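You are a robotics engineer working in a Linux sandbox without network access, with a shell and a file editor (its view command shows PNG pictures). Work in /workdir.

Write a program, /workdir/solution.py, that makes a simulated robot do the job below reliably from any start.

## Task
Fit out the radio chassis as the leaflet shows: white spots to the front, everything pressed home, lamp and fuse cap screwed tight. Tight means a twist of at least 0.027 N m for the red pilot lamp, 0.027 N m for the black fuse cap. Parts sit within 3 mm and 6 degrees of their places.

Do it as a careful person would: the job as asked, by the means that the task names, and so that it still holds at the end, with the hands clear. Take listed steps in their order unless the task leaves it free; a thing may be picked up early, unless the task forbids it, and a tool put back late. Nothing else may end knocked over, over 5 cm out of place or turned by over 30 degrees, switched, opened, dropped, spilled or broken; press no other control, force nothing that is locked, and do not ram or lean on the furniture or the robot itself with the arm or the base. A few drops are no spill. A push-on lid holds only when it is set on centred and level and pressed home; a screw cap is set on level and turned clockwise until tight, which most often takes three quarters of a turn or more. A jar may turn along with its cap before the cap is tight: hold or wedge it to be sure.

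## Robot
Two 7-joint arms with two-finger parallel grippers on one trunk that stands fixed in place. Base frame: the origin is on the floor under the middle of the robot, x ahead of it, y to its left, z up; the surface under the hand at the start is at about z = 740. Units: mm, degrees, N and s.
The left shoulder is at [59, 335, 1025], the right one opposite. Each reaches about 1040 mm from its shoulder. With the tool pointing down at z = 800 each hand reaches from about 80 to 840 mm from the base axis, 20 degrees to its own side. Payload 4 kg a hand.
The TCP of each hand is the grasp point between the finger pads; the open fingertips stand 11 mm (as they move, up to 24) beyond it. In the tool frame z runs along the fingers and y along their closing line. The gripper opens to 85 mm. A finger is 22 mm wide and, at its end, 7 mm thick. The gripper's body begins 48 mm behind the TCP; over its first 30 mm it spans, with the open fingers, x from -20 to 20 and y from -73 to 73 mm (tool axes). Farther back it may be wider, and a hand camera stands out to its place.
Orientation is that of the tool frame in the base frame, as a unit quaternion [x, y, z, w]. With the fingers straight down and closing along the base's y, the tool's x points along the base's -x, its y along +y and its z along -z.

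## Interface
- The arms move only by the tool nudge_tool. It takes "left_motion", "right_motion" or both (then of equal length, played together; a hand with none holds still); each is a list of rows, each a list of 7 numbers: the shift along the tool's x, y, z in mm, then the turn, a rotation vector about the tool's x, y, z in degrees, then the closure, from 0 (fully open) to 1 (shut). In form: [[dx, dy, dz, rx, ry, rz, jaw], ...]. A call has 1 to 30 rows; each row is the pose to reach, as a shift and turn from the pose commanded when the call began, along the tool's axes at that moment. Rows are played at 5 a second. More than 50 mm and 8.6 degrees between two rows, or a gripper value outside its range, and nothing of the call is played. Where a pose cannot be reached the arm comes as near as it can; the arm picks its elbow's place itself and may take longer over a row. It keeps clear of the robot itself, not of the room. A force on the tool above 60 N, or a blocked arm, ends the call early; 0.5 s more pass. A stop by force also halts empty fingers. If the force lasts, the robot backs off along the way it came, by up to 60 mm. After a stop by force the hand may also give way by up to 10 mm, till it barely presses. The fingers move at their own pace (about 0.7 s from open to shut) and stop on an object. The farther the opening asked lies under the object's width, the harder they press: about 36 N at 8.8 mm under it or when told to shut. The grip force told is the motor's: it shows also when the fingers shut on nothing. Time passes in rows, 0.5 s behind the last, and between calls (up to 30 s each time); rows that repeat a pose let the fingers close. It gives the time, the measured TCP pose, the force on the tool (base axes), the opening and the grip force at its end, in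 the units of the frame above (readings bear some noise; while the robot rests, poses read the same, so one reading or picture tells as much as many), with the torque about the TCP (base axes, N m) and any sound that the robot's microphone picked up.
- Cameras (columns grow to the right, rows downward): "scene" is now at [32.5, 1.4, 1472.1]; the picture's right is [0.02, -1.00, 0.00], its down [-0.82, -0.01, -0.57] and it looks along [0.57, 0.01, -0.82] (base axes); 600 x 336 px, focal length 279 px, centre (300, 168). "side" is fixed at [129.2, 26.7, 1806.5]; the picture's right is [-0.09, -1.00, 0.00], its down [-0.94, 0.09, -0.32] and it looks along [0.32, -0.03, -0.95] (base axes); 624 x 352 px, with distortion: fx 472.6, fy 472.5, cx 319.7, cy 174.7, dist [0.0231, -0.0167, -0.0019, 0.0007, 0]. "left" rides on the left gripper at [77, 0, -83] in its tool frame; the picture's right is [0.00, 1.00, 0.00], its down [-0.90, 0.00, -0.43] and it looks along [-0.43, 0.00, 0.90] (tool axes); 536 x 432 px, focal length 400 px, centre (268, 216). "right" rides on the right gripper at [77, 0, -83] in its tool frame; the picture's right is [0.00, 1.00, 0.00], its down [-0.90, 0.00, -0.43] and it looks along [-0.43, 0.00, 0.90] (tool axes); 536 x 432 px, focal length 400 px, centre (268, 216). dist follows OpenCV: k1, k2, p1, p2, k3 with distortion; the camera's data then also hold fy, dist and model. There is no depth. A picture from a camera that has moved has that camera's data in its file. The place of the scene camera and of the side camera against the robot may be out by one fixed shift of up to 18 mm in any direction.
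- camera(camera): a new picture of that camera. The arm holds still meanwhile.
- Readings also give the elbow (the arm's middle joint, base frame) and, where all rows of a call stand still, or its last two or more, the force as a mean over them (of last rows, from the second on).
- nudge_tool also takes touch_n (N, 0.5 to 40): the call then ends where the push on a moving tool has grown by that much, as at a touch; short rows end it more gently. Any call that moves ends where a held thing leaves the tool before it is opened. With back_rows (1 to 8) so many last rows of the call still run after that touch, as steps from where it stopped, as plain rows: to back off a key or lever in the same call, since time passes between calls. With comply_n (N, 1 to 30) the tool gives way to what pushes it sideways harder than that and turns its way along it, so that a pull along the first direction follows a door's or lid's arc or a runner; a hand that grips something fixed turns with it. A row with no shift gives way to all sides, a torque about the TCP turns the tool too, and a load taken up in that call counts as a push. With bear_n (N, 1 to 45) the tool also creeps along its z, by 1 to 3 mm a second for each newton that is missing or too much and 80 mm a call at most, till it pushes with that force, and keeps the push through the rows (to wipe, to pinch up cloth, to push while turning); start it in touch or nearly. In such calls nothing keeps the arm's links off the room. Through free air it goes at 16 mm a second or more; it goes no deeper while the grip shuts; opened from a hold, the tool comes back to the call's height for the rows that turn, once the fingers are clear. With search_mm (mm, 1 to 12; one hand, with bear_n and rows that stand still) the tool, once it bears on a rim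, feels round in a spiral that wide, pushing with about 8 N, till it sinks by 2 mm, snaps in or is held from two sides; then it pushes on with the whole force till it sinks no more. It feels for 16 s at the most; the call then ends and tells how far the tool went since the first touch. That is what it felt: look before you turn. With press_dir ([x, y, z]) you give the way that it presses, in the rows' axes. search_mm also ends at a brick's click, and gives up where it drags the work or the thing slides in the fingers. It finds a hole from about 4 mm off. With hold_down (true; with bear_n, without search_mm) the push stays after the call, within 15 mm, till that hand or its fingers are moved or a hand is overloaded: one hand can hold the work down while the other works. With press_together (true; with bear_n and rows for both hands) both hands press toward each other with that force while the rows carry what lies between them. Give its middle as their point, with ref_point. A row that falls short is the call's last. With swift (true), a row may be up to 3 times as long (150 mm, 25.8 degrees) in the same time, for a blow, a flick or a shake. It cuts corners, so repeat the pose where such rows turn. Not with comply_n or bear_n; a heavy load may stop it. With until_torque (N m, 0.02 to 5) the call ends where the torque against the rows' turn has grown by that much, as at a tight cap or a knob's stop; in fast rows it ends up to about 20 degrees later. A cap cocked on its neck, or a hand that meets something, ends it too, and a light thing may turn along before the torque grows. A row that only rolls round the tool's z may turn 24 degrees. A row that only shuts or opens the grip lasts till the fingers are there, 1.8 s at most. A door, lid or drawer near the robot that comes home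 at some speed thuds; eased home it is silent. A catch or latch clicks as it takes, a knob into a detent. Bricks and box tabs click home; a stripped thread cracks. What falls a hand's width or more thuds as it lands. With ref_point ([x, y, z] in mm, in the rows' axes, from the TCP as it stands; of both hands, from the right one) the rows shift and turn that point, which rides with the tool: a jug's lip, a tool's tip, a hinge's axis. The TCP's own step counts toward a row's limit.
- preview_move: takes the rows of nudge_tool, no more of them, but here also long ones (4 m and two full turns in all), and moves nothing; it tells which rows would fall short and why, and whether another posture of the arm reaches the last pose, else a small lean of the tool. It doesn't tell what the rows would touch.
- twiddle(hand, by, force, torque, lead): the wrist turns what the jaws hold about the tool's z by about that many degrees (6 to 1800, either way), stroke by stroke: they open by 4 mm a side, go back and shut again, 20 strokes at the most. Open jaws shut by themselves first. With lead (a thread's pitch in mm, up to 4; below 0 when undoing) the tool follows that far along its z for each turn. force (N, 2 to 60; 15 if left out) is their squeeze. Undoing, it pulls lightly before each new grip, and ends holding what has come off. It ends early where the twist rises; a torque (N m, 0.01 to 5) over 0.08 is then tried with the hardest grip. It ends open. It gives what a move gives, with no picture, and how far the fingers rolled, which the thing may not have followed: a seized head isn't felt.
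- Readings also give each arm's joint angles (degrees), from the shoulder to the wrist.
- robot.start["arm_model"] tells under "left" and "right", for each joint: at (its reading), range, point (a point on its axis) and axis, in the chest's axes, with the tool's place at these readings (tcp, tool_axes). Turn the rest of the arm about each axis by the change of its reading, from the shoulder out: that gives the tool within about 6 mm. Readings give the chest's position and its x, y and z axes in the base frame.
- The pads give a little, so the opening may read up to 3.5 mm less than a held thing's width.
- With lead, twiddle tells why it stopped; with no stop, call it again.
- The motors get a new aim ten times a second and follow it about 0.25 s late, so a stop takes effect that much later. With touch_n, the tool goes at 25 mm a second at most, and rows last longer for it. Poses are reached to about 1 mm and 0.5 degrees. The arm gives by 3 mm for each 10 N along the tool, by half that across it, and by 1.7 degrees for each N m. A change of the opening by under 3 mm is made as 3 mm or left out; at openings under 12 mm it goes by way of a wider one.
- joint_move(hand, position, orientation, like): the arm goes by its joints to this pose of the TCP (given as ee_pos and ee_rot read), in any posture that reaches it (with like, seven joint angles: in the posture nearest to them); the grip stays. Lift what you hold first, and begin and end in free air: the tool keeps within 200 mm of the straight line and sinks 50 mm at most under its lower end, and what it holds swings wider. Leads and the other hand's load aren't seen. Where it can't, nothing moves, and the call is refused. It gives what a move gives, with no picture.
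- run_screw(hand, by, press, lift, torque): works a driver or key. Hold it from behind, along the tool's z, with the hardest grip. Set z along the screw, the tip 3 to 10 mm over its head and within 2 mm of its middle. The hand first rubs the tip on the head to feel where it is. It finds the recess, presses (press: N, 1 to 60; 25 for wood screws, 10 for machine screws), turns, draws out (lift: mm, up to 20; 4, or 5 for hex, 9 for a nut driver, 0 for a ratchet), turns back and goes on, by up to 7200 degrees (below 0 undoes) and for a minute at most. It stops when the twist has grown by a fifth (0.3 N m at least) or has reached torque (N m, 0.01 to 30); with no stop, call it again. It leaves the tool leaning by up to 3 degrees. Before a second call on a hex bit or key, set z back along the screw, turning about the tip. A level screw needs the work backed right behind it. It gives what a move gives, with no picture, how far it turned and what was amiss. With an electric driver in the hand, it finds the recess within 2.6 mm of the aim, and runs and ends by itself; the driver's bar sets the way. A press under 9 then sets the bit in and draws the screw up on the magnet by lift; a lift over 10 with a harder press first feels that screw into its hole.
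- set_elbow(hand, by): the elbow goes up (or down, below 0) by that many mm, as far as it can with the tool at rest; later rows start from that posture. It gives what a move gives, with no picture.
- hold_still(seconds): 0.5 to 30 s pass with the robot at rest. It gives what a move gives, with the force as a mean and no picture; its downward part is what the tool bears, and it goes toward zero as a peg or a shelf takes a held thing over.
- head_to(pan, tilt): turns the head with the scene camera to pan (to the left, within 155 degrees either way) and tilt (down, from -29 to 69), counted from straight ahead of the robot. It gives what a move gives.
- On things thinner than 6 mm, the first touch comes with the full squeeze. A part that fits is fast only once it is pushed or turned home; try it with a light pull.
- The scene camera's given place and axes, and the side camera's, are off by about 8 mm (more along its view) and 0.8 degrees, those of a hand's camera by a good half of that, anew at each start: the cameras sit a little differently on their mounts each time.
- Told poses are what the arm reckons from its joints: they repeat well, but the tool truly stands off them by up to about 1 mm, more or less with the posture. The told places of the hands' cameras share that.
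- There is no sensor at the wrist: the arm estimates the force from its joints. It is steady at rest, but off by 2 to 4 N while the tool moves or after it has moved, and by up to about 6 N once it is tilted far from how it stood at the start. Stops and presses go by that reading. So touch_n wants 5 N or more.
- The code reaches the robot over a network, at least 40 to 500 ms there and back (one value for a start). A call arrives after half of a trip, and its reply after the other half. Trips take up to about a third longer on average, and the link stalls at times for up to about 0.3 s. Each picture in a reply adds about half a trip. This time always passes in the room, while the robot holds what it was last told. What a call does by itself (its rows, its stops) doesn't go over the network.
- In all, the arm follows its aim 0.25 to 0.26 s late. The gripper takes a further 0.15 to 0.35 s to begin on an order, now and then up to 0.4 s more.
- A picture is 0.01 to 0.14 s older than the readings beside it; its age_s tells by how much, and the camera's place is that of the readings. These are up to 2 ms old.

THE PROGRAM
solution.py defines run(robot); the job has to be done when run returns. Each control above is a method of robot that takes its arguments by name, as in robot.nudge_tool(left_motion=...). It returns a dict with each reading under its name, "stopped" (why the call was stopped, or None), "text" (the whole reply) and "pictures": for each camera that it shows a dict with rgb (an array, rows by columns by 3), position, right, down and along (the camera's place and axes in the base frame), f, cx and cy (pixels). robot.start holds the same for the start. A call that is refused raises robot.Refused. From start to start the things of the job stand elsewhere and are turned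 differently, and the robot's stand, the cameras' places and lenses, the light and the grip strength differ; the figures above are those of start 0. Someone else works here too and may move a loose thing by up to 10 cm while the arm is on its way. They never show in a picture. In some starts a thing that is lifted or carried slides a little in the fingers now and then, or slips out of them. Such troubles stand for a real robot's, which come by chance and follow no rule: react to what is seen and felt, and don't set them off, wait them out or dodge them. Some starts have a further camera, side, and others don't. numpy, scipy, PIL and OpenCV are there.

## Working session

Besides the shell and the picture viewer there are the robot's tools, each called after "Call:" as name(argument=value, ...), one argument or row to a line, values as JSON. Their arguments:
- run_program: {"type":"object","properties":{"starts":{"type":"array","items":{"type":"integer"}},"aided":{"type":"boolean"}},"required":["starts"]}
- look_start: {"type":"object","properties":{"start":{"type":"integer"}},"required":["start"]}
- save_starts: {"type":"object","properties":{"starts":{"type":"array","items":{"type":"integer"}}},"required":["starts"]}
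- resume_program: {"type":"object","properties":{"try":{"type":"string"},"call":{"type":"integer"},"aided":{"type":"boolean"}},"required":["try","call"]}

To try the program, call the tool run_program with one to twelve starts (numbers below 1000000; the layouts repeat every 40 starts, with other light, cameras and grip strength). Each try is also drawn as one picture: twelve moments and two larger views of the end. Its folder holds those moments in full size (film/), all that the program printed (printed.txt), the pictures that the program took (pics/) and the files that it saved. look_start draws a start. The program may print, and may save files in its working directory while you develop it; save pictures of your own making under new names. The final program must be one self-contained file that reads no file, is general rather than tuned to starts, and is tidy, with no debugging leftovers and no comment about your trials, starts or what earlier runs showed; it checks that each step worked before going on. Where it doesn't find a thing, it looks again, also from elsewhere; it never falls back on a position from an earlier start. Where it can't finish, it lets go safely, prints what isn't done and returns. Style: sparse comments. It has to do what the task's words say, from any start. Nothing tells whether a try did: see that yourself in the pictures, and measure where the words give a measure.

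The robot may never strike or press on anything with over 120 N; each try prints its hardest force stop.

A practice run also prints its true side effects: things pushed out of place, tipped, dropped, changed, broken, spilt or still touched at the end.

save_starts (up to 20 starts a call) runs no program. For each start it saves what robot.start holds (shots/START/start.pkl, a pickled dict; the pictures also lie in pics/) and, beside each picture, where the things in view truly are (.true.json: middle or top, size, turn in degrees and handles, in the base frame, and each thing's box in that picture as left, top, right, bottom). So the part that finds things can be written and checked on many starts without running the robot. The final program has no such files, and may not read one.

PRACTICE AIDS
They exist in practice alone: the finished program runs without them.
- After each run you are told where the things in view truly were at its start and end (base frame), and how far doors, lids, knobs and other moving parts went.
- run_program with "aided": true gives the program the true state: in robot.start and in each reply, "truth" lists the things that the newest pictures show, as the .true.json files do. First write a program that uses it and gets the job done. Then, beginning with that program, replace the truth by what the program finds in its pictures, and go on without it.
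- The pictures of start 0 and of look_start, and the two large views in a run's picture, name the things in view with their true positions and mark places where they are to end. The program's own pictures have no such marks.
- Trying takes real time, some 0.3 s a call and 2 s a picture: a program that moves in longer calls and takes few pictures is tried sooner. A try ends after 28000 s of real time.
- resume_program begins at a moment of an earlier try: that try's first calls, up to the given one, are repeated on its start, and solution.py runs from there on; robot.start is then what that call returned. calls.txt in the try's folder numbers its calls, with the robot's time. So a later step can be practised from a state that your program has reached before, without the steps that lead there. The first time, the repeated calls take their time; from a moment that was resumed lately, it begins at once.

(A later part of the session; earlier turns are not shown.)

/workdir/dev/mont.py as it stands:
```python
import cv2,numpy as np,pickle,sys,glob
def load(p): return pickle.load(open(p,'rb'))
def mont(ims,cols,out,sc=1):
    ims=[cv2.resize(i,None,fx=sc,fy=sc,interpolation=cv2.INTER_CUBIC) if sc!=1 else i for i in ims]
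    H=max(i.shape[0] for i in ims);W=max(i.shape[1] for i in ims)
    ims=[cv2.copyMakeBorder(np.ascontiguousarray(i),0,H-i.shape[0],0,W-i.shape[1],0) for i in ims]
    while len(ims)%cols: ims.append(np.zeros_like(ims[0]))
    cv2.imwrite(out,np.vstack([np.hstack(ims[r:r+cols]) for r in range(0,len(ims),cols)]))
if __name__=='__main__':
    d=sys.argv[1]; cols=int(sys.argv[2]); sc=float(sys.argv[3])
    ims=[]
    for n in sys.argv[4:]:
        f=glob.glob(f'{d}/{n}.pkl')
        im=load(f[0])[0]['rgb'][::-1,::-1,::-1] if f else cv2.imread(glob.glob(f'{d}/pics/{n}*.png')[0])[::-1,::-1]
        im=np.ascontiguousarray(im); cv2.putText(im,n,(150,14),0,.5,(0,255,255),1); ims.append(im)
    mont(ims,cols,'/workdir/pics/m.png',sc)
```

View /workdir/runs/014_start120/film.png

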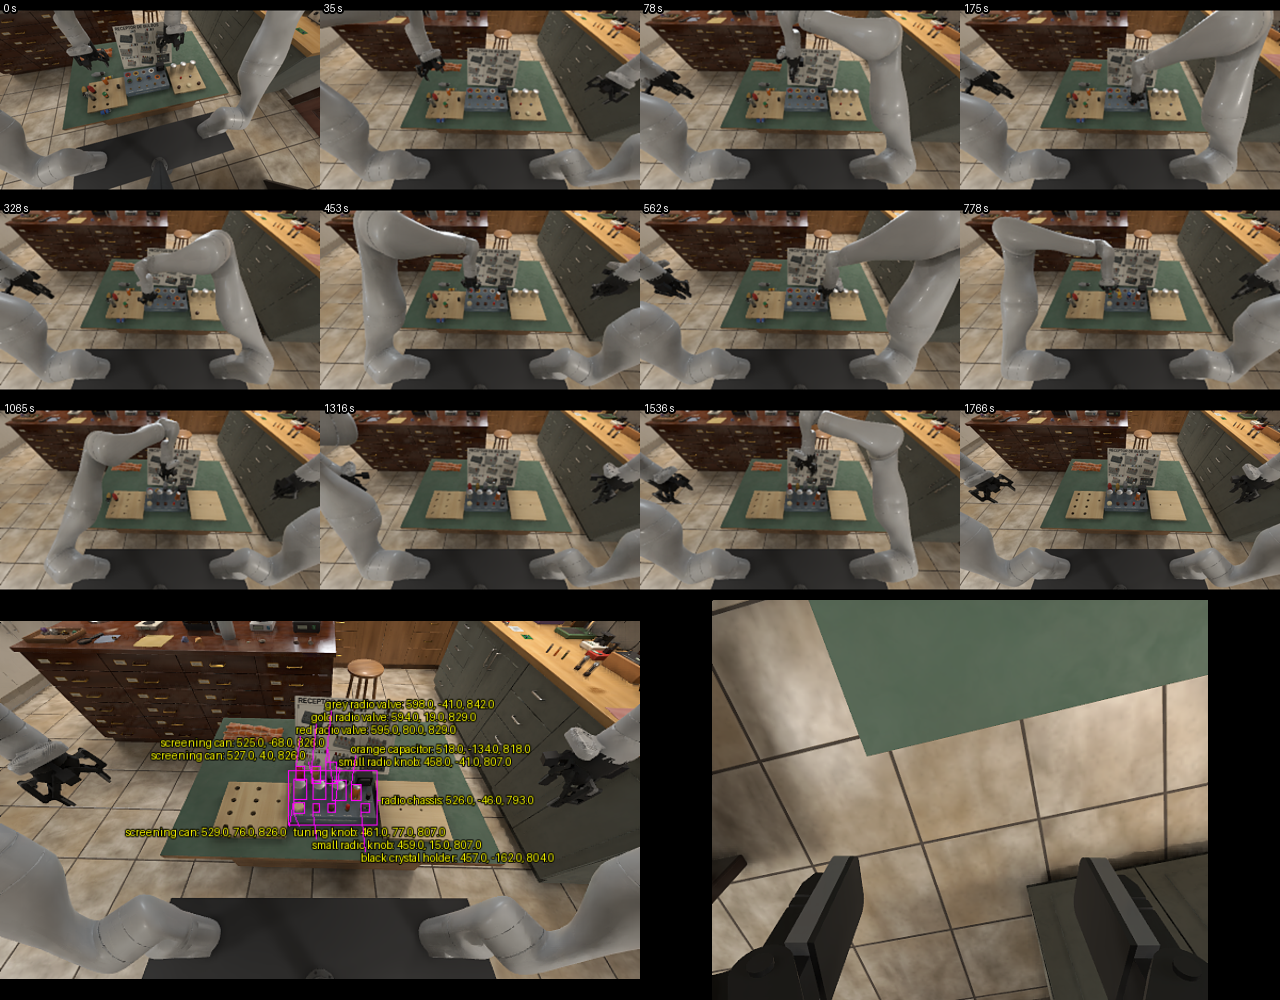

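```bash
cd /workdir && cat > dev/lg.sh <<'E'
#!/bin/bash
# lg.sh RUN from to : log lines between calls
f=$(ls -d /workdir/runs/$1* | head -1)/log.txt
awk -v a=$2 -v b=$3 '/^#/{n=substr($1,2)+0} n>=a && n<=b' $f | sed -E "s/ q=[-0-9,]+ / /; s/'//g; s/stopped in row ([0-9]+) \((left|right) hand\):/r\1/; s/  +/ /g; s/ \([0-9.]+s\)//; s/nudge/n/; s/-0,/0,/g; s/\. / /g; s/\.\]/]/g" | cut -c1-200
E
chmod +x dev/lg.sh; for s in 120 122 123; do echo == $s; awk '/^#/{n=$1; if ($2 ~ /^t=/) t=$2} /^!!/{print n, t, $0} /plan /{print n,t,$2,$3,$4,$5,$6,$7,$8}' runs/014_start$s/log.txt | cut -c1-90 | paste - - | head -45; done
```

```text
== 120
#49 t=90 pilot lamp FIT right cost=9 w=16/28 tips=[	#67 t=189 fuse cap FIT right cost=8 w=19/31 tips=[
#84 t=310 tuning knob FIT right cost=17 w=37/49 tips=[-0.	#104 t=339 volume knob FIT right cost=16 w=25/37 tips=[
#125 t=376 tone knob FIT right cost=16 w=25/37 tips=[	#149 t=423 capacitor FIT left cost=4 w=30/42 tips=[-0. 0.
#165 t=448 crystal FIT left cost=8 w=24/36 tips=[ 0.	#168 t=456 !! crystal: it is not where it was
#175 t=467 crystal FIT left cost=8 w=24/36 tips=[ 0.	#177 t=471 !! crystal: it is not where it was
#184 t=481 crystal FIT left cost=11 w=20/32 tips=[ 0.	#210 t=526 !! crystal: it did not snap home
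#219 t=545 crystal FIT right cost=7 w=20/32 tips=[ 0.	#231 t=567 blue coil LAY left cost=76 w=64/76 tips=[
#234 t=577 blue coil LAY left cost=77 w=64/76 tips=[-1.	#246 t=596 blue coil STAND left cost=184 w=28/35 tips=[
#248 t=600 blue coil STAND left cost=181 w=28/35 tips=[-1.	#261 t=626 blue coil FIT left cost=13 w=28/40 tips=[-0.
#263 t=629 blue coil FIT left cost=22 w=28/40 tips=[-0.	#279 t=655 yellow coil LAY left cost=68 w=64/76 tips=[
#282 t=663 yellow coil LAY left cost=60 w=64/76 tips=[-5.	#286 t=670 !! yellow coil: the hand was stopped on its way down
#294 t=682 yellow coil LAY left cost=73 w=64/76 tips=[-5.	#296 t=687 yellow coil LAY left cost=74 w=64/76 tips=[-10.
#308 t=704 yellow coil STAND left cost=160 w=27/39 tips=[-5.	#310 t=708 yellow coil STAND left cost=159 w=28/40 tips=[
#323 t=729 yellow coil FIT left cost=26 w=28/40 tips=[-0.	#325 t=733 yellow coil FIT left cost=22 w=28/40 tips=[-0.
#344 t=767 green coil FIT left cost=11 w=28/40 tips=[-0.	#360 t=791 can over the green coil FIT right
#380 t=828 can over the yellow coil FIT right	#401 t=861 can over the blue coil FIT right
#424 t=902 clear valve FIT left cost=11 w=40/52 tips=[-0.	#440 t=928 grey valve STAND left cost=118 w=38/50 tips=[
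#444 t=938 !! grey valve: it is not where it was	#451 t=952 grey valve STAND left cost=126 w=38/50 tips=[
#453 t=956 !! grey valve: it is not where it was	#460 t=968 grey valve STAND left cost=135 w=38/50 tips=[
#462 t=973 grey valve STAND left cost=133 w=38/50 tips=[	#476 t=1004 grey valve FIT left cost=26 w=38/50 tips=[-0.
#501 t=1064 !! grey valve: it did not snap home	#502 t=1065 gold valve STAND left cost=172 w=33/40 tips=[
#526 t=1114 gold valve FIT left cost=17 w=33/45 tips=[-0.	#545 t=1161 red valve FIT left cost=12 w=33/45 tips=[-0.
#621 t=1289 grey valve FIT right cost=27 w=38/50 tips=[-0.	#624 t=1300 !! grey valve: it is not where it was
#652 t=1345 grey valve FIT right cost=30 w=38/50 tips=[-0.	#655 t=1357 !! grey valve: it is not where it was
#683 t=1400 grey valve FIT right cost=53 w=38/50 tips=[-1.	#687 t=1416 !! grey valve: it is not where it was
#715 t=1462 grey valve FIT right cost=61 w=38/50 tips=[	#742 t=1533 !! grey valve: it did not snap home
#796 t=1624 grey valve FIT right cost=14 w=38/50 tips=[-0.	#801 t=1645 !! grey valve: it is not where it was
#856 t=1736 grey valve FIT right cost=32 w=38/50 tips=[-1.	#861 t=1758 !! grey valve: it is not where it was
#862 t=1759 !! Stopping: a step of the leaflet could not be finished.	#864 t=1766 !! Not done: grey valve.
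#864 t=1766 !! real 2853 cpu 83 pics 234	
== 122
#49 t=94 pilot lamp FIT right cost=5 w=16/28 tips=[-0.	#64 t=194 fuse cap FIT right cost=6 w=19/31 tips=[-0.
#80 t=295 tuning knob FIT right cost=5 w=37/49 tips=[-0.	#101 t=329 volume knob FIT right cost=6 w=25/37 tips=[
#121 t=357 !! volume knob: it did not snap home	#128 t=370 volume knob DRAG right cost=53 w=0/0 tips=[
#140 t=424 volume knob DRAG right cost=67 w=0/0 tips=[30.	#142 t=442 !! volume knob: it is not where it was
#150 t=455 volume knob LAY right cost=136 w=25/37 tips=[-0.	#163 t=482 volume knob FIT right cost=140 w=25/37 tips=[-0.
#184 t=520 tone knob FIT right cost=5 w=25/37 tips=[-0.	#203 t=551 capacitor LAY left cost=67 w=73/85 tips=[ 0.
#207 t=566 capacitor LAY left cost=64 w=73/85 tips=[ -8.	#209 t=569 capacitor LAY left cost=64 w=73/85 tips=[-1. 16.
#222 t=594 capacitor STAND left cost=178 w=30/42 tips=[-1. 9.	#235 t=619 capacitor FIT left cost=8 w=30/42 tips=[-0. 0.
#265 t=713 !! capacitor: it did not enter its socket	#280 t=741 capacitor FIT left cost=10 w=30/42 tips=[-0. 0.
#312 t=842 !! capacitor: it did not enter its socket	#327 t=869 capacitor FIT left cost=10 w=30/42 tips=[-0. 0.
#359 t=971 !! capacitor: it did not enter its socket	#368 t=988 crystal STAND left cost=193 w=24/36 tips=[ 0.
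#381 t=1016 crystal FIT left cost=31 w=20/32 tips=[ 2.	#383 t=1020 !! crystal: it is not where it was
#390 t=1032 crystal FIT right cost=6 w=24/36 tips=[ 0.	#394 t=1047 !! crystal: it is not where it was
#404 t=1071 crystal FIT right cost=6 w=24/36 tips=[-0. 0.	#428 t=1123 capacitor FIT left cost=9 w=30/42 tips=[-0. 0.
#458 t=1218 !! capacitor: it did not enter its socket	#473 t=1246 capacitor FIT left cost=10 w=30/42 tips=[-0. 0.
#505 t=1347 !! capacitor: it did not enter its socket	#535 t=1425 capacitor FIT left cost=5 w=30/42 tips=[-0. 0.
#561 t=1468 !! capacitor: it did not snap home	#568 t=1480 capacitor STAND right cost=193 w=30/42 tips=[ 3.
#571 t=1491 capacitor STAND right cost=196 w=30/42 tips=[ 0.	#600 t=1554 !! capacitor: its white spot is not to be seen
#604 t=1562 capacitor FIT left cost=9 w=30/42 tips=[-0. 0.	#629 t=1606 !! capacitor: it did not snap home
#636 t=1617 capacitor FIT right cost=2 w=30/42 tips=[-0. 0.	#649 t=1657 blue coil FIT left cost=25 w=28/40 tips=[-0.
#666 t=1687 yellow coil FIT left cost=16 w=28/40 tips=[-0.	#690 t=1728 !! yellow coil: it did not snap home
#697 t=1740 yellow coil FIT right cost=2 w=28/40 tips=[-0.	#709 t=1777 green coil FIT left cost=22 w=28/40 tips=[-0.
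#733 t=1819 can over the green coil FIT right	#755 t=1867 can over the yellow coil FIT right
#775 t=1904 can over the blue coil FIT right	#796 t=1940 clear valve STAND left cost=128 w=40/52 tips=[
#810 t=1985 !! clear valve: it did not go all the way down	#824 t=2011 clear valve STAND left cost=123 w=40/52 tips=[
#848 t=2070 clear valve FIT left cost=4 w=40/52 tips=[-0.	#869 t=2106 !! clear valve: it did not snap home
#896 t=2150 clear valve DRAG right cost=37 w=0/0 tips=[	#900 t=2186 !! clear valve: it is not where it was
#915 t=2224 grey valve FIT left cost=14 w=38/50 tips=[-0.	#932 t=2260 gold valve STAND left cost=148 w=33/45 tips=[-0.
#955 t=2319 gold valve FIT left cost=12 w=33/45 tips=[-0.	#979 t=2367 !! gold valve: it did not snap home
#986 t=2378 gold valve FIT left cost=14 w=33/45 tips=[-0.	#994 t=2400 red valve LAY left cost=82 w=29/41 tips=[-0.
#1006 t=2420 red valve STAND left cost=126 w=33/45 tips=[-0.	#1008 t=2423 red valve STAND left cost=126 w=33/45 tips=[-0.
#1031 t=2470 red valve FIT left cost=14 w=33/45 tips=[-0.	#1079 t=2559 clear valve DRAG right cost=46 w=0/0 tips=[-32.
#1083 t=2587 clear valve DRAG right cost=46 w=0/0 tips=[	#1085 t=2604 clear valve DRAG right cost=37 w=0/0 tips=[
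#1087 t=2614 clear valve DRAG left cost=37 w=0/0 tips=[	#1092 t=2638 NONE (4.9s)     
#1092 t=2638 !! clear valve: there is no way to take it	#1145 t=2743 !! clear valve: it is nowhere to be seen
#1191 t=2827 !! clear valve: it is nowhere to be seen	#1192 t=2828 !! Stopping: a step of the leaflet could not be finished.
#1194 t=2833 !! Not done: clear valve.	#1194 t=2833 !! real 5073 cpu 318 pics 272
== 123
#49 t=92 pilot lamp FIT right cost=7 w=16/28 tips=[-0.	#65 t=195 fuse cap FIT right cost=5 w=19/31 tips=[-0.
#89 t=235 tuning knob FIT right cost=7 w=37/49 tips=[0.	#111 t=270 volume knob FIT right cost=9 w=25/37 tips=[0.
#131 t=303 tone knob FIT right cost=5 w=25/37 tips=[-0.	#165 t=376 capacitor FIT left cost=7 w=30/42 tips=[-0. -0.
#181 t=403 crystal LAY left cost=57 w=24/36 tips=[ 0.	#194 t=428 crystal STAND left cost=156 w=24/36 tips=[-0. -1.
#197 t=435 !! crystal: it is not where it was	#204 t=448 crystal STAND left cost=161 w=24/36 tips=[-0. -1.
#207 t=458 crystal STAND left cost=158 w=24/36 tips=[-0. -1.	#210 t=466 crystal STAND left cost=160 w=24/36 tips=[ 0.
#225 t=493 crystal FIT left cost=5 w=24/36 tips=[ 0.	#227 t=495 !! crystal: it is not where it was
#234 t=507 crystal FIT left cost=7 w=24/36 tips=[-0. 0.	#250 t=535 blue coil STAND left cost=170 w=28/40 tips=[
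#252 t=540 blue coil STAND left cost=168 w=28/40 tips=[-5.	#264 t=561 blue coil FIT left cost=11 w=28/40 tips=[-0.
#281 t=595 yellow coil STAND left cost=159 w=28/35 tips=[	#283 t=600 yellow coil STAND left cost=155 w=28/35 tips=[-4.
#300 t=625 yellow coil FIT left cost=31 w=28/40 tips=[-0.	#329 t=687 !! yellow coil: it did not snap home
#336 t=698 yellow coil FIT left cost=3 w=28/40 tips=[-0.	#345 t=717 green coil FIT left cost=17 w=28/40 tips=[-0.
#377 t=787 can over the green coil FIT right	#399 t=829 can over the yellow coil FIT right
#418 t=862 can over the blue coil FIT right	#439 t=898 clear valve STAND left cost=139 w=40/52 tips=[
#442 t=908 !! clear valve: it is not where it was	#450 t=923 clear valve STAND left cost=137 w=40/52 tips=[-0.
#475 t=989 clear valve FIT left cost=20 w=40/52 tips=[-0.	#512 t=1092 grey valve LAY left cost=18 w=38/50 tips=[
#515 t=1100 grey valve LAY left cost=14 w=37/49 tips=[-13.	#527 t=1120 grey valve STAND left cost=183 w=28/40 tips=[-4.
#530 t=1128 grey valve STAND left cost=178 w=29/41 tips=[	#544 t=1163 grey valve FIT left cost=24 w=38/50 tips=[-0.
#574 t=1260 !! grey valve: it did not enter its socket	#589 t=1294 grey valve FIT left cost=25 w=38/50 tips=[-0.
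#620 t=1394 !! grey valve: it did not enter its socket	#634 t=1422 grey valve FIT left cost=25 w=38/50 tips=[-0.
#666 t=1524 !! grey valve: it did not enter its socket	#674 t=1542 gold valve STAND left cost=124 w=33/45 tips=[-0.
#690 t=1576 gold valve FIT left cost=23 w=33/45 tips=[-0.	#725 t=1646 red valve FIT left cost=10 w=33/45 tips=[-0.
#747 t=1684 grey valve FIT left cost=23 w=38/50 tips=[-0.	#787 t=1770 !! grey valve: it did not snap home
#794 t=1781 NONE (1.9s)     	#794 t=1781 !! grey valve: there is no way to take it
#801 t=1794 NONE (1.8s)     	#801 t=1794 !! grey valve: there is no way to take it
#808 t=1807 NONE (1.7s)     	#808 t=1807 !! grey valve: there is no way to take it
#815 t=1821 NONE (1.7s)     	#815 t=1821 !! grey valve: there is no way to take it
#822 t=1834 NONE (1.9s)     	#822 t=1834 !! grey valve: there is no way to take it
#823 t=1838 !! Stopping: a step of the leaflet could not be finished.	#825 t=1844 !! Not done: grey valve.
#825 t=1844 !! real 4313 cpu 63 pics 164	
```

```bash
cd /workdir && dev/lg.sh 014_start120 149 231
```

```text
#149 PIC32 left
 recognise capacitor n=1 merit=0.81 at=[582 255 746] lean=0 err=[0.6 0.9 0.4] tilt=0/0 yaw=-6/-1.0
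 spot capacitor 4.4
 plan capacitor FIT left cost=4 w=30/42 tips=[-0 0 38] from [582 255 808][ 0 -0 -91] to [ 517 -133 843][ 0 -0 179]
#150 t=425 l n3 p=580.7,255.1,858.3 a=0,0,-92 w=42.2 F=-1,0,0 
#151 PIC33 left
 recognise capacitor n=1 merit=0.74 at=[581 255 746] lean=0 err=[0.5 0.6 0.4] tilt=0/0 yaw=-1/-1.0
 spot capacitor -0.6
#152 t=426 l n1 p=580.8,254.0,857.4 a=0,0,-92 w=42.2 F=0,0,0 
#153 t=428 l n2 {touch_n: 9} p=580.1,254.6,807.7 a=0,0,-92 w=42.2 F=0,0,-0 
#154 t=430 l n1 p=580.3,254.6,808.1 a=0,0,-92 w=30.1 F=-1,0,-0 
#155 t=431 l n3 p=580.2,254.2,843.1 a=0,0,-92 w=30.1 F=-2,0,-2 
#156 t=434 l n12 p=515.8,-133.0,875.0 a=0,0,179 w=30.1 F=-1,1,-1 
#157 PIC34 left
 spot capacitor 1.6
 load capacitor foot moved [ 1.6 -1.1 0.4] turned [ 0.9 1.5 -1.6] err=[ 0 0.5 -0.2] tilt=2/1 yaw=-89/-90.0
 board chassis [ 1 -0.7] -0.34 support=0.68 n=146
#158 t=435 l n1 p=514.7,-134.0,876.2 a=1,-2,177 w=30.1 F=-1,1,-1 
#159 t=436 l n1 {touch_n: 9} p=514.6,-134.4,861.5 a=1,-2,177 w=30.1 F=-1,0,1 
#160 t=437 l n1 p=516.0,-133.8,861.1 a=1,-2,177 w=30.1 F=-2,0,-0 
#161 t=441 l n16 {touch_n: 13} p=516.5,-134.3,848.0 a=1,-2,177 w=30.1 F=-2,-1,1 r16 TOUCH 
#162 t=445 l n15 {touch_n: 40} p=517.4,-134.2,842.9 a=0,-2,177 w=30.1 F=-4,5,25 snap 
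#163 t=445 l n1 p=517.6,-133.9,842.9 a=0,-1,177 w=30.1 F=1,0,0 
#164 t=447 l n1 p=516.8,-133.0,842.6 a=0,-1,177 w=42.2 F=0,-2,-1 
#165 t=448 l n3 p=517.3,-133.4,892.7 a=0,-1,177 w=42.2 F=-2,1,-0 
 plan crystal FIT left cost=8 w=24/36 tips=[ 0 -0 14] from [519 166 786][-1 -0 89] to [ 455 -163 821][-0 0 -1]
#166 t=453 l n21 p=520.1,57.5,892.9 a=0,0,-11 w=36.5 F=-2,-1,0 
#167 t=456 l n14 p=520.9,166.9,836.8 a=-1,0,88 w=36.5 F=-1,-1,-0 
#168 PIC35 left
 recognise crystal n=1 merit=0.28 at=[519 167 748] lean=1 err=[0 0.7 0.4] tilt=1/0 yaw=-1/-1.0
!! crystal: it is not where it was
#169 t=458 l n1 p=521.2,167.3,836.5 a=-1,0,88 w=46.4 F=-1,0,-1 
#170 t=459 l n5 p=521.8,167.3,949.3 a=0,0,74 w=85.1 F=0,1,-2 
#171 PIC36 left
#172 t=463 l n15 p=522.1,167.0,949.0 a=0,1,-46 w=85.1 F=-3,0,3 
#173 PIC37 left
#174 t=467 l n15 p=522.1,167.0,949.5 a=0,1,-166 w=85.1 F=0,-2,-1 
#175 PIC38 left
 recognise crystal n=3 merit=0.59 at=[519 167 748] lean=0 err=[0.5 0.4 0.4] tilt=0/0 yaw=178/-1.0
 plan crystal FIT left cost=8 w=24/36 tips=[ 0 -0 14] from [519 166 786][ 0 0 -92] to [ 455 -163 821][ 0 -0 179]
#176 t=471 l n12 p=521.5,167.1,836.3 a=1,1,-93 w=35.8 F=-1,0,0 
#177 PIC39 left
 recognise crystal n=1 merit=0.31 at=[520 167 748] lean=1 err=[0.6 0.6 0.4] tilt=1/0 yaw=178/-1.0
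!! crystal: it is not where it was
#178 t=472 l n1 p=521.4,167.5,836.5 a=1,1,-93 w=46.1 F=-1,0,-0 
#179 t=474 l n4 p=522.6,167.6,949.5 a=0,0,-91 w=84.8 F=1,-1,1 
#180 PIC40 left
#181 t=477 l n15 p=522.1,167.2,949.0 a=0,1,30 w=84.8 F=-1,1,-0 
#182 PIC41 left
#183 t=481 l n15 p=522.3,167.4,949.2 a=0,0,150 w=84.8 F=-1,0,-1 
#184 PIC42 left
 recognise crystal n=3 merit=0.55 at=[519 166 748] lean=0 err=[0.4 0.5 0.5] tilt=0/0 yaw=-2/-1.0
 plan crystal FIT left cost=11 w=20/32 tips=[ 0 -0 20] from [519 166 792][ 0 -0 -2] to [ 455 -163 827][ 0 0 -91]
#185 t=487 l n21 p=521.7,167.0,878.2 a=0,0,-2 w=32.3 F=-2,-1,1 
#186 t=487 l n1 p=521.5,167.0,842.4 a=0,0,-2 w=32.3 F=-2,1,-2 
#187 PIC43 left
 recognise crystal n=1 merit=0.42 at=[520 167 748] lean=0 err=[0.8 1 0.5] tilt=0/0 yaw=-1/-1.0
#188 t=488 l n1 p=521.5,167.5,842.2 a=0,0,-1 w=32.3 F=-1,0,0 
#189 t=491 l n2 {touch_n: 9} p=521.5,168.1,792.8 a=0,0,-1 w=32.3 F=-1,-1,1 
#190 t=492 l n1 p=521.3,168.1,792.8 a=0,0,-1 w=19.8 F=-2,-1,1 
#191 t=494 l n3 p=521.8,167.6,827.7 a=0,0,-1 w=19.8 F=-1,2,-2 
#192 t=497 l n15 p=455.5,-163.0,857.4 a=0,0,-92 w=19.8 F=0,0,0 
#193 PIC44 left
 load crystal foot moved [ 1.9 -0.2 1.2] turned [ 0 4.7 -0 ] err=[ 0.6 -0.8 -1.2] tilt=5/0 yaw=-92/-92.0
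 board chassis [-0.3 1.8] 0.11 support=0.67 n=50
#194 t=498 l n1 p=457.2,-165.2,857.8 a=5,0,-92 w=19.8 F=-2,0,0 
#195 t=500 l n1 {touch_n: 9} p=457.4,-165.5,844.4 a=5,0,-92 w=19.8 F=-2,1,-1 
#196 t=501 l n1 p=457.1,-166.1,844.3 a=5,0,-92 w=19.8 F=-3,0,-1 
#197 t=504 l n14 {touch_n: 13} p=457.1,-166.3,838.8 a=5,0,-92 w=19.8 F=-2,0,-1 r11 TOUCH 
#198 t=507 l n2 {bear_n: 15, search_mm: 3} p=458.2,-168.5,832.8 a=6,1,-91 w=19.8 F=-2,-1,-3 r2 it sank and bears again, or is held from two sides; the commanded pose is now the measured one [[1.1, -2.
#199 t=511 l n15 {touch_n: 40} p=458.2,-168.5,832.5 a=6,1,-91 w=19.8 F=-9,8,28 
#200 t=512 l n1 p=458.2,-168.5,832.5 a=6,1,-91 w=19.8 F=-2,-1,-2 
#201 t=513 l n1 p=458.2,-168.5,832.5 a=6,1,-91 w=31.7 F=-2,-1,-2 
#202 t=514 l n3 p=458.8,-168.6,882.2 a=6,1,-91 w=31.7 F=-1,-1,0 
#203 t=515 l n1 p=458.1,-153.8,874.8 a=6,1,-91 w=31.7 F=-1,-1,0 
#204 t=516 l n1 p=458.1,-153.9,874.6 a=6,1,-91 w=0.0 F=-1,-1,0 
#205 t=519 l n11 {touch_n: 8} p=458.2,-154.1,854.5 a=6,1,-91 w=0.0 F=-2,-2,1 r10 TOUCH 
#206 t=521 l n7 p=458.7,-154.0,854.4 a=5,1,-91 w=0.0 F=-4,3,20 
#207 t=522 l n4 p=458.9,-153.8,854.2 a=5,1,-92 w=0.0 F=-8,8,31 
#208 t=524 l n3 p=459.1,-153.5,854.0 a=5,1,-92 w=0.0 F=-10,11,40 
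#209 t=525 l n3 p=459.2,-153.2,853.8 a=5,1,-92 w=0.0 F=-12,14,48 
#210 t=526 l n2 p=457.9,-153.9,877.5 a=6,1,-91 w=0.0 F=-2,-1,-1 
!! crystal: it did not snap home
#211 t=527 l n1 p=457.8,-154.0,878.7 a=6,1,-91 w=19.8 F=-1,0,-0 
#212 t=532 l n21 p=392.2,502.8,1010.0 a=1,0,11 w=19.8 F=-1,0,-1 
#213 t=534 l n3 p=379.7,619.5,1009.4 a=0,0,29 w=19.8 F=-1,-1,-0 
#214 t=538 r n14 p=456.4,-164.7,982.6 a=0,0,90 w=85.1 F=0,0,-1 
#215 PIC45 right
#216 t=542 r n15 p=456.9,-164.8,982.1 a=0,0,-30 w=85.1 F=0,0,-0 
#217 PIC46 right
#218 t=545 r n15 p=456.5,-164.7,982.1 a=0,0,-150 w=85.1 F=1,-1,-0 
#219 PIC47 right
 recognise crystal n=3 merit=0.63 at=[ 457 -164 783] lean=0 err=[-0.8 0.4 -4.5] tilt=0/4 yaw=-91/-91.0
 plan crystal FIT right cost=7 w=20/32 tips=[ 0 -0 20] from [ 457 -164 827][ 0 -0 -91] to [ 457 -163 827][ 0 0 -91]
#220 t=549 r n11 p=455.3,-163.5,875.6 a=0,0,-91 w=32.3 F=-1,1,-0 
#221 t=552 r n2 {touch_n: 9} p=455.3,-163.9,825.5 a=0,0,-91 w=32.3 F=2,0,1 
#222 t=553 r n1 p=456.3,-163.4,826.1 a=0,0,-91 w=19.8 F=4,-1,-1 
#223 t=556 r n13 {touch_n: 40} p=456.4,-163.7,823.7 a=0,0,-91 w=19.8 F=-4,-4,30 
#224 t=557 r n1 p=456.3,-163.7,823.6 a=0,0,-91 w=19.8 F=4,-1,2 
#225 t=558 r n1 p=456.3,-163.6,823.6 a=0,0,-91 w=31.7 F=2,-1,-2 
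#226 t=560 r n3 p=453.8,-163.6,872.2 a=0,0,-91 w=31.7 F=2,0,-2 
#227 t=560 r n1 p=455.0,-163.7,871.1 a=0,0,-91 w=31.7 F=0,-1,-3 
#228 t=562 r n1 p=455.0,-163.7,871.0 a=0,0,-91 w=0.0 F=0,-1,-3 
#229 t=564 r n11 {touch_n: 8} p=456.1,-163.1,851.0 a=0,0,-91 w=0.0 F=1,0,-2 r10 TOUCH 
#230 t=566 r n7 p=456.6,-163.0,847.8 a=0,0,-91 w=0.0 F=-2,0,19 snap 
#231 t=567 r n2 p=456.4,-164.2,879.3 a=0,0,-91 w=0.0 F=1,0,-1 
 plan blue coil LAY left cost=76 w=64/76 tips=[ 2 -10 32] from [351 274 762][-1 10 3] to [520 193 781][ 2 10 -10]
```

```bash
cd /workdir && dev/lg.sh 014_start120 440 545 | grep -v "^#.* n[0-9]* p=" 
```

```text
 plan grey valve STAND left cost=118 w=38/50 tips=[ 0 -8 56] from [691 342 762][-59 -4 -87] to [582 253 822][ 28 10 -70]
#443 t=938 l joint0 p=692.1,341.5,813.1 a=-59,-4,-87 w=51.8 F=-2,6,1 
#444 PIC83 left
 recognise grey valve n=1 merit=0.32 at=[694 395 759] lean=90 T?
!! grey valve: it is not where it was
#447 PIC84 left
#449 PIC85 left
#451 PIC86 left
 recognise grey valve n=3 merit=0.67 at=[701 266 758] lean=89 T?
 plan grey valve STAND left cost=126 w=38/50 tips=[ 0 -7 63] from [697 345 768][-44 -2 92] to [581 247 825][45 0 90]
#453 PIC87 left
 recognise grey valve n=1 merit=0.28 at=[699 265 758] lean=89 T?
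!! grey valve: it is not where it was
#456 PIC88 left
#458 PIC89 left
#460 PIC90 left
 recognise grey valve n=3 merit=0.65 at=[701 266 758] lean=90 T?
 plan grey valve STAND left cost=135 w=38/50 tips=[ 0 -8 64] from [697 343 769][-37 -2 -87] to [405 270 824][-49 18 70]
#462 PIC91 left
 recognise grey valve n=1 merit=0.67 at=[701 266 759] lean=90 T?
 spot grey valve -171.8
 plan grey valve STAND left cost=133 w=38/50 tips=[ 1 8 64] from [697 344 769][-37 -2 -88] to [406 269 824][-46 25 62]
#464 PIC92 left
 recognise grey valve n=1 merit=0.70 at=[701 266 758] lean=90 T?
 spot grey valve -0.8
#466 t=979 l n2 {touch_n: 9} p=697.4,343.8,768.9 a=-37,-2,-87 w=49.9 F=-2,3,2 
#471 PIC93 left
 spot grey valve None
 load grey valve foot moved [-0.1 -0.2 0.2] turned [ 0 -0.2 -0.1] T?
 board rack [ 0.5 -1.4] -0.02 support=0.67 n=46
#473 t=992 l n12 {touch_n: 8} p=406.5,268.1,837.5 a=-46,24,63 w=36.8 F=-2,6,1 r8 TOUCH 
#474 t=1002 l n2 {bear_n: 9, search_mm: 4} p=405.9,272.2,825.7 a=-47,23,64 w=36.8 F=-1,4,2 r2 it sank and bears again, or is held from two sides; the commanded pose is now the measured one [[-0.8, 4.0
 plan grey valve FIT left cost=26 w=38/50 tips=[-0 -0 60] from [401 261 829][ 0 -0 100] to [592 -41 864][ 0 0 -151]
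#478 PIC94 left
 recognise grey valve n=1 merit=0.52 at=[400 260 746] lean=0 T?
 spot grey valve None
#480 t=1012 l n2 {touch_n: 9} p=399.5,260.2,828.1 a=0,0,100 w=49.9 F=-2,1,1 
#485 PIC95 left
 spot grey valve None
 load grey valve foot moved [-0.4 1.1 0.3] turned [-0.9 -0.3 0 ] T?
 board chassis [-0.1 0.1] -0.2 support=0.78 n=150
#487 t=1025 l n1 {touch_n: 9} p=592.0,-41.0,882.1 a=-1,0,-151 w=37.8 F=0,1,-1 
#488 t=1028 l n16 {touch_n: 13} p=592.1,-40.9,875.6 a=-1,0,-151 w=37.8 F=-1,1,3 r11 TOUCH 
#489 t=1045 l n2 {bear_n: 15, search_mm: 3} p=591.3,-40.2,873.6 a=-1,-1,-146 w=37.8 F=1,-2,5 [[-0.6, 0.7, -1.9]]
#490 t=1049 l n19 {touch_n: 40} p=596.4,-39.2,872.7 a=-1,-2,-147 w=37.1 F=-5,6,37 
#496 t=1058 l n11 {touch_n: 8} p=592.9,-38.5,921.3 a=-1,-1,-147 w=0.0 F=-3,1,2 r7 TOUCH 
!! grey valve: it did not snap home
 plan gold valve STAND left cost=172 w=33/40 tips=[ 0 -5 63] from [579 426 772][-5 29 10] to [587 269 821][ -56 21 -110]
#505 PIC96 left
 recognise gold valve n=1 merit=0.63 at=[506 414 756] lean=89 err=[1.4 0.7 0.5] tilt=89/89 yaw=100/101.0
 spot gold valve None
#507 t=1076 l n2 {touch_n: 9} p=577.4,427.1,774.8 a=-5,30,10 w=40.0 F=0,1,-1 
#512 PIC97 left
 spot gold valve None
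 load gold valve foot moved [0 1 0.1] turned [-0.5 -0.1 -0.8] err=[0.8 0.7 1.4] tilt=1/2 yaw=-20/21.0
 board rack [-0.3 0.4] -0.05 support=0.94 n=96
#514 t=1088 l n12 {touch_n: 8} p=587.3,273.6,834.1 a=-55,23,-113 w=32.0 F=0,6,1 r9 TOUCH 
#515 t=1094 l n2 {bear_n: 9, search_mm: 4} p=590.9,272.2,821.5 a=-55,23,-113 w=32.0 F=-1,4,1 r2 it sank and bears again, or is held from two sides; the commanded pose is now the measured one [[3.6, -1
#519 PIC98 left
 recognise gold valve n=1 merit=0.60 at=[583 255 746] lean=0 err=[0.6 0.5 0.5] tilt=0/0 yaw=-20/21.0
 spot gold valve None
#521 PIC99 left
 recognise gold valve n=1 merit=0.60 at=[582 255 746] lean=0 err=[-0.4 0.5 0.5] tilt=0/0 yaw=-20/21.0
 spot gold valve None
#523 PIC100 left
 recognise gold valve n=1 merit=0.61 at=[582 254 746] lean=0 err=[-0 -0.5 0.5] tilt=0/0 yaw=-20/21.0
 spot gold valve None
#526 PIC101 left
 recognise gold valve n=1 merit=0.59 at=[582 255 746] lean=0 err=[-0.1 1 0.6] tilt=0/0 yaw=-20/21.0
 spot gold valve 40.7
 plan gold valve FIT left cost=17 w=33/45 tips=[-0 -0 50] from [582 255 819][ 0 0 -24] to [594 20 854][ 0 0 -136]
#528 PIC102 left
 recognise gold valve n=1 merit=0.54 at=[581 255 746] lean=1 err=[-0.4 0.8 0.6] tilt=1/0 yaw=21/21.0
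 spot gold valve None
#530 t=1120 l n2 {touch_n: 9} p=581.7,255.0,818.2 a=0,0,-24 w=45.1 F=-1,0,1 
#534 PIC103 left
 spot gold valve -5.9
 load gold valve foot moved [ 1.4 -0.1 -0 ] turned [0 1.2 5.9] err=[ 0.4 -0 0.4] tilt=1/1 yaw=-97/-91.0
 board chassis [ 0.8 -0.2] -0.04 support=0.68 n=101
#536 t=1131 l n1 {touch_n: 9} p=594.3,19.4,871.4 a=1,0,-131 w=31.7 F=-2,0,-1 
#538 t=1134 l n16 {touch_n: 13} p=592.7,18.3,867.0 a=1,0,-131 w=31.7 F=-3,0,0 r10 TOUCH 
#539 t=1151 l n2 {bear_n: 15, search_mm: 3} p=595.0,18.9,858.0 a=0,0,-136 w=31.7 F=-1,0,-0 r2 it sank and bears again, or is held from two sides; the commanded pose is now the measured one [[2.4, 0.5,
#540 t=1155 l n15 {touch_n: 40} p=594.7,18.9,853.3 a=1,0,-136 w=31.7 F=-10,6,25 snap 
#545 PIC104 left
 recognise red valve n=1 merit=0.64 at=[523 346 746] lean=1 err=[0.2 0.1 0.6] tilt=1/0 yaw=-1/-1.0
 spot red valve 0.0
 plan red valve FIT left cost=12 w=33/45 tips=[-0 -0 56] from [523 346 825][ -1 0 -76] to [595 80 860][ 0 0 -166]
```

```bash
cd /workdir && python3 dev/lib.py 014_start120 3 1 25 35 44 34 95 103 83 94 102
```

```text
(no output)
```

View /workdir/pics/m.png

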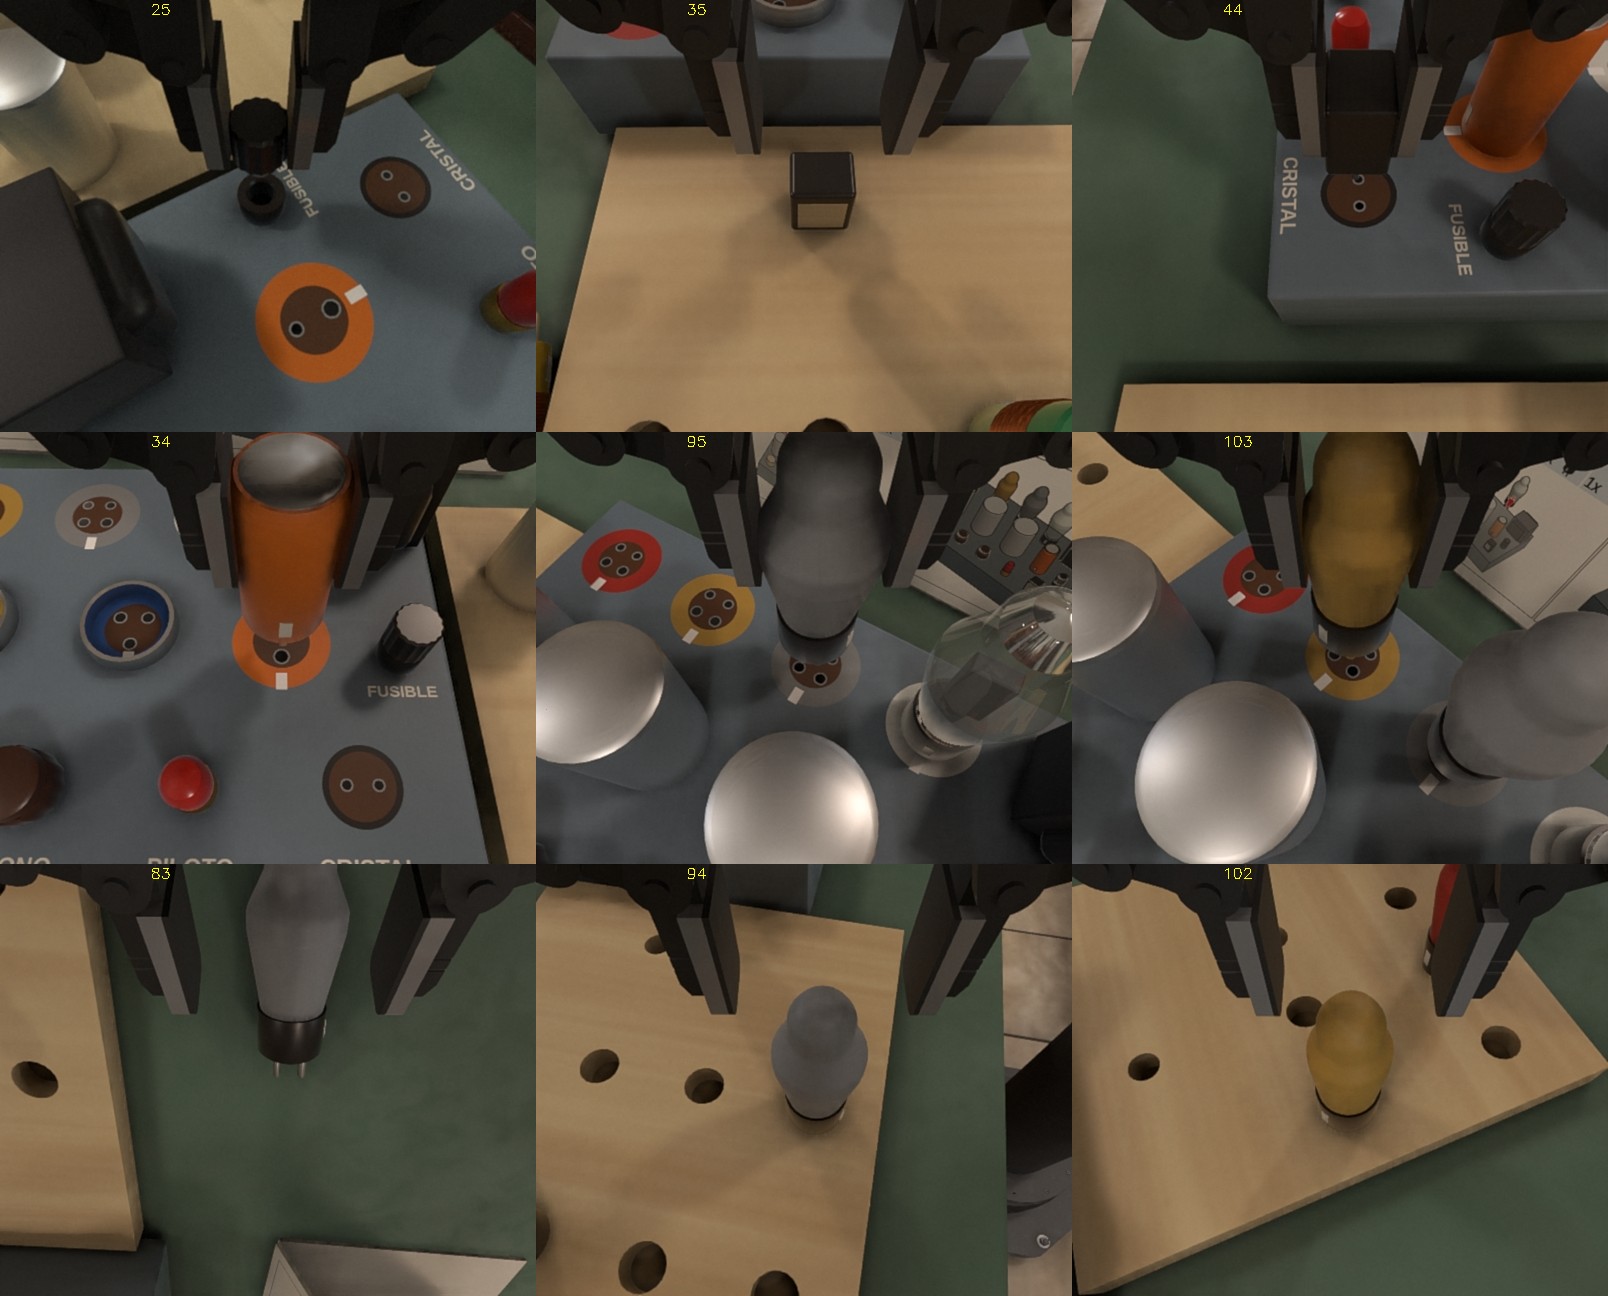

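```bash
cd /workdir && dev/lg.sh 014_start122 101 142; dev/lg.sh 014_start122 222 250
```

```text
#101 t=329 r n2 p=409.8,-104.8,870.1 a=0,-1,46 w=0.0 F=2,-1,-3 
 plan volume knob FIT right cost=6 w=25/37 tips=[ 0 -0 3] from [ 476 -246 786][ 0 0 40] to [ 471 -104 825][-0 -0 62]
#102 t=331 r n5 p=477.4,-246.3,835.9 a=0,0,40 w=38.0 F=2,0,-1 
#103 PIC28 right
 recognise volume knob n=1 merit=0.70 at=[ 477 -247 759] lean=0 err=[-0.2 -0.3 0 ] tilt=0/0 yaw=-5/-84.0
#104 t=332 r n1 p=476.6,-247.1,835.9 a=0,0,40 w=38.0 F=2,0,-1 
#105 t=335 r n2 {touch_n: 9} p=476.9,-247.0,785.1 a=0,0,40 w=38.0 F=2,0,-1 
#106 t=337 r n1 p=476.9,-247.0,785.5 a=0,0,39 w=25.6 F=2,0,-1 
#107 t=338 r n3 p=477.5,-247.5,821.1 a=0,0,39 w=25.6 F=2,0,-2 
#108 t=340 r n5 p=471.8,-103.2,853.9 a=0,0,61 w=25.6 F=1,-1,-1 
#109 PIC29 right
 load volume knob foot moved [-5.6 -0.1 5.2] turned [-0.2 -7.8 0.1] err=[-1.5 -4.2 -4.9] tilt=8/0 yaw=16/-62.0
 board chassis [-0.1 0.1] 0.1 support=0.93 n=59
#110 t=342 r n3 p=472.2,-102.1,860.0 a=7,-4,62 w=25.6 F=1,-1,-1 
#111 PIC30 right
 load volume knob foot moved [ 0.1 -0 -0 ] turned [ 0 -0.9 0 ] err=[-1.5 -3.1 -5.2] tilt=1/8 yaw=17/-61.0
 board chassis [0.2 0.1] -0.02 support=0.94 n=71
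#112 t=343 r n1 p=472.3,-102.4,860.2 a=8,-4,61 w=25.6 F=0,-2,-1 
#113 t=344 r n1 {touch_n: 9} p=472.2,-102.3,846.0 a=8,-4,61 w=25.6 F=2,0,-1 
#114 t=345 r n1 p=472.2,-103.5,846.5 a=8,-4,61 w=25.6 F=1,-1,-0 
#115 t=348 r n15 {touch_n: 13} p=472.1,-103.4,837.3 a=8,-4,61 w=25.6 F=1,0,-0 r12 TOUCH 
#116 t=350 r n1 p=472.1,-103.4,837.3 a=8,-4,61 w=37.2 F=1,0,-1 
#117 t=351 r n3 p=471.7,-103.4,887.3 a=8,-4,61 w=37.2 F=2,0,-0 
#118 t=352 r n1 p=474.4,-97.3,866.4 a=8,-4,61 w=37.2 F=2,0,-1 
#119 t=353 r n1 p=474.3,-97.3,866.4 a=8,-4,62 w=0.0 F=2,0,-1 
#120 t=356 r n11 {touch_n: 8} p=474.5,-97.9,835.1 a=8,-4,62 w=0.0 F=1,-2,2 
#121 t=357 r n2 p=474.3,-97.4,872.0 a=8,-4,62 w=0.0 F=1,0,-2 
!! volume knob: it did not snap home
#122 t=359 r n1 p=474.3,-97.3,871.8 a=8,-4,62 w=20.0 F=1,0,-2 
#123 t=361 r n9 p=471.3,-104.5,984.5 a=0,0,105 w=85.2 F=2,1,0 
#124 PIC31 right
#125 t=366 r n15 p=471.5,-104.2,984.2 a=0,0,-15 w=85.2 F=2,-1,-2 
#126 PIC32 right
#127 t=370 r n15 p=472.0,-103.5,983.9 a=0,0,-135 w=85.2 F=2,-1,-1 
#128 PIC33 right
 recognise volume knob n=3 merit=0.66 at=[492 -73 810] lean=174 err=[ 0.4 0.5 -2 ] tilt=174/180 yaw=-20/-8.0
 plan volume knob DRAG right cost=53 w=0/0 tips=[ 8 -29 14] from [491 -42 823][-0 -0 2] to [ 494 -117 823][-0 -0 2]
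#129 t=405 r n20 p=490.4,-42.3,873.2 a=0,0,2 w=0.0 F=2,-1,-0 
#130 PIC34 right
 recognise volume knob n=1 merit=0.64 at=[492 -73 810] lean=175 err=[-0.1 0.4 -2.2] tilt=175/180 yaw=16/-8.0
#131 t=406 r n1 p=491.2,-41.8,872.1 a=0,0,2 w=0.0 F=2,-1,-0 
#132 t=409 r n2 {touch_n: 9} p=490.9,-41.8,825.9 a=0,0,2 w=0.0 F=2,1,5 
#133 t=412 r n3 {touch_n: 14} p=493.8,-117.0,822.9 a=0,0,2 w=0.0 F=1,0,-1 
#134 t=414 r n3 p=493.8,-116.6,873.7 a=0,0,2 w=0.0 F=1,1,-1 
#135 t=416 r n8 p=494.9,-147.3,929.9 a=0,0,-45 w=84.8 F=1,1,-0 
#136 PIC35 right
#137 t=420 r n15 p=495.3,-147.2,929.7 a=0,0,75 w=84.8 F=1,0,-1 
#138 PIC36 right
#139 t=424 r n15 p=494.8,-146.9,929.5 a=0,0,-165 w=84.8 F=3,-1,-1 
#140 PIC37 right
 recognise volume knob n=3 merit=0.40 at=[ 499 -155 753] lean=90 err=[-0.5 0.6 -0 ] tilt=90/90 yaw=170/2.0
 plan volume knob DRAG right cost=67 w=0/0 tips=[30 3 15] from [ 531 -152 774][15 0 92] to [ 416 -155 774][15 0 92]
#141 t=442 r n17 p=531.0,-150.7,824.2 a=15,1,92 w=0.0 F=1,1,0 
#142 PIC38 right
 recognise volume knob n=1 merit=0.19 at=[ 499 -156 753] lean=90 err=[-0.4 0.3 0 ] tilt=90/90 yaw=-9/2.0
!! volume knob: it is not where it was
#222 t=594 l n3 p=710.3,331.6,805.5 a=0,0,70 w=85.2 F=0,0,-0 
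 plan capacitor STAND left cost=178 w=30/42 tips=[-1 9 49] from [688 339 767][-10 -28 -20] to [512 426 807][-55 -25 114]
#223 t=599 l n20 p=687.9,339.3,816.6 a=-10,-28,-20 w=41.6 F=1,-2,-2 
#224 PIC52 left
 recognise capacitor n=1 merit=0.80 at=[745 315 755] lean=90 err=[-0.6 -0.2 -0 ] tilt=90/90 yaw=70/70.0
 spot capacitor None
#225 t=600 l n1 p=687.5,336.8,816.4 a=-10,-28,-20 w=41.6 F=0,-1,-2 
#226 t=603 l n2 {touch_n: 9} p=687.2,336.5,766.6 a=-10,-28,-20 w=41.6 F=2,0,-2 
#227 t=604 l n1 p=687.1,336.5,766.6 a=-10,-28,-20 w=29.6 F=2,0,-2 
#228 t=606 l n3 p=687.4,336.6,801.5 a=-10,-28,-20 w=29.6 F=0,0,-1 
#229 t=611 l n21 p=520.8,421.4,862.0 a=-52,-25,109 w=29.6 F=0,-1,-2 
#230 t=612 l n2 p=512.3,426.0,836.6 a=-54,-25,115 w=29.6 F=0,-2,-1 
#231 PIC53 left
 spot capacitor None
 load capacitor foot moved [-0 0.1 -0 ] turned [-0 0 0] err=[ 0.2 -0.5 -0.3] tilt=0/0 yaw=-160/120.0
 board rack [-1.1 0.2] 0.08 support=0.99 n=90
#232 t=613 l n1 p=512.5,427.3,837.1 a=-54,-25,115 w=29.6 F=1,-2,-2 
#233 t=616 l n12 {touch_n: 8} p=512.0,426.8,807.2 a=-54,-25,115 w=29.6 F=1,-2,-1 r12 TOUCH 
#234 t=618 l n1 p=512.0,426.8,807.2 a=-54,-25,115 w=42.4 F=1,-2,-2 
#235 t=619 l n3 p=512.0,426.3,857.0 a=-54,-25,115 w=42.4 F=1,-2,-1 
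 plan capacitor FIT left cost=8 w=30/42 tips=[-0 0 38] from [517 415 808][ 0 -0 110] to [618 -37 843][ -0 0 -88]
#236 t=622 l n13 p=517.5,415.4,858.1 a=0,0,110 w=42.4 F=1,0,-0 
#237 PIC54 left
 recognise capacitor n=1 merit=0.74 at=[516 417 746] lean=0 err=[-0.5 0.9 0.4] tilt=0/0 yaw=-160/120.0
 spot capacitor None
#238 t=624 l n1 p=516.4,416.8,857.8 a=0,0,110 w=42.4 F=1,0,0 
#239 t=626 l n2 {touch_n: 9} p=516.5,416.8,807.5 a=0,0,110 w=42.4 F=1,0,0 
#240 t=628 l n1 p=516.4,416.7,807.5 a=0,0,110 w=29.6 F=1,0,0 
#241 t=630 l n3 p=516.1,416.9,842.5 a=0,0,110 w=29.6 F=0,2,-1 
#242 t=635 l n21 p=592.2,76.2,953.5 a=0,0,-39 w=29.6 F=0,0,0 
#243 t=637 l n8 p=617.6,-37.7,874.4 a=0,0,-89 w=29.6 F=2,-2,2 
#244 PIC55 left
 spot capacitor None
 load capacitor foot moved [-1.2 0.8 1.1] turned [-0.3 -0.3 -0 ] err=[ 0 -0.8 0.2] tilt=0/0 yaw=2/-78.0
 board chassis [-0.7 -0.2] -0.22 support=0.77 n=144
#245 t=638 l n1 p=616.6,-38.1,874.5 a=-1,0,-89 w=29.6 F=2,0,-0 
#246 t=640 l n1 {touch_n: 9} p=616.4,-38.2,860.2 a=-1,0,-89 w=29.6 F=1,0,-1 
#247 t=641 l n1 p=617.5,-38.5,860.2 a=-1,0,-89 w=29.6 F=2,0,-1 
#248 t=644 l n16 {touch_n: 13} p=618.1,-39.0,855.6 a=-1,0,-89 w=29.6 F=0,-1,0 r12 TOUCH 
#249 t=661 l n2 {bear_n: 15, search_mm: 3} p=620.4,-38.2,855.6 a=0,0,-90 w=29.6 F=1,2,7 [[2.5, 1.1, 0.0]]
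#250 t=662 l n1 p=619.0,-38.4,868.1 a=0,0,-89 w=29.6 F=1,0,-0 
```

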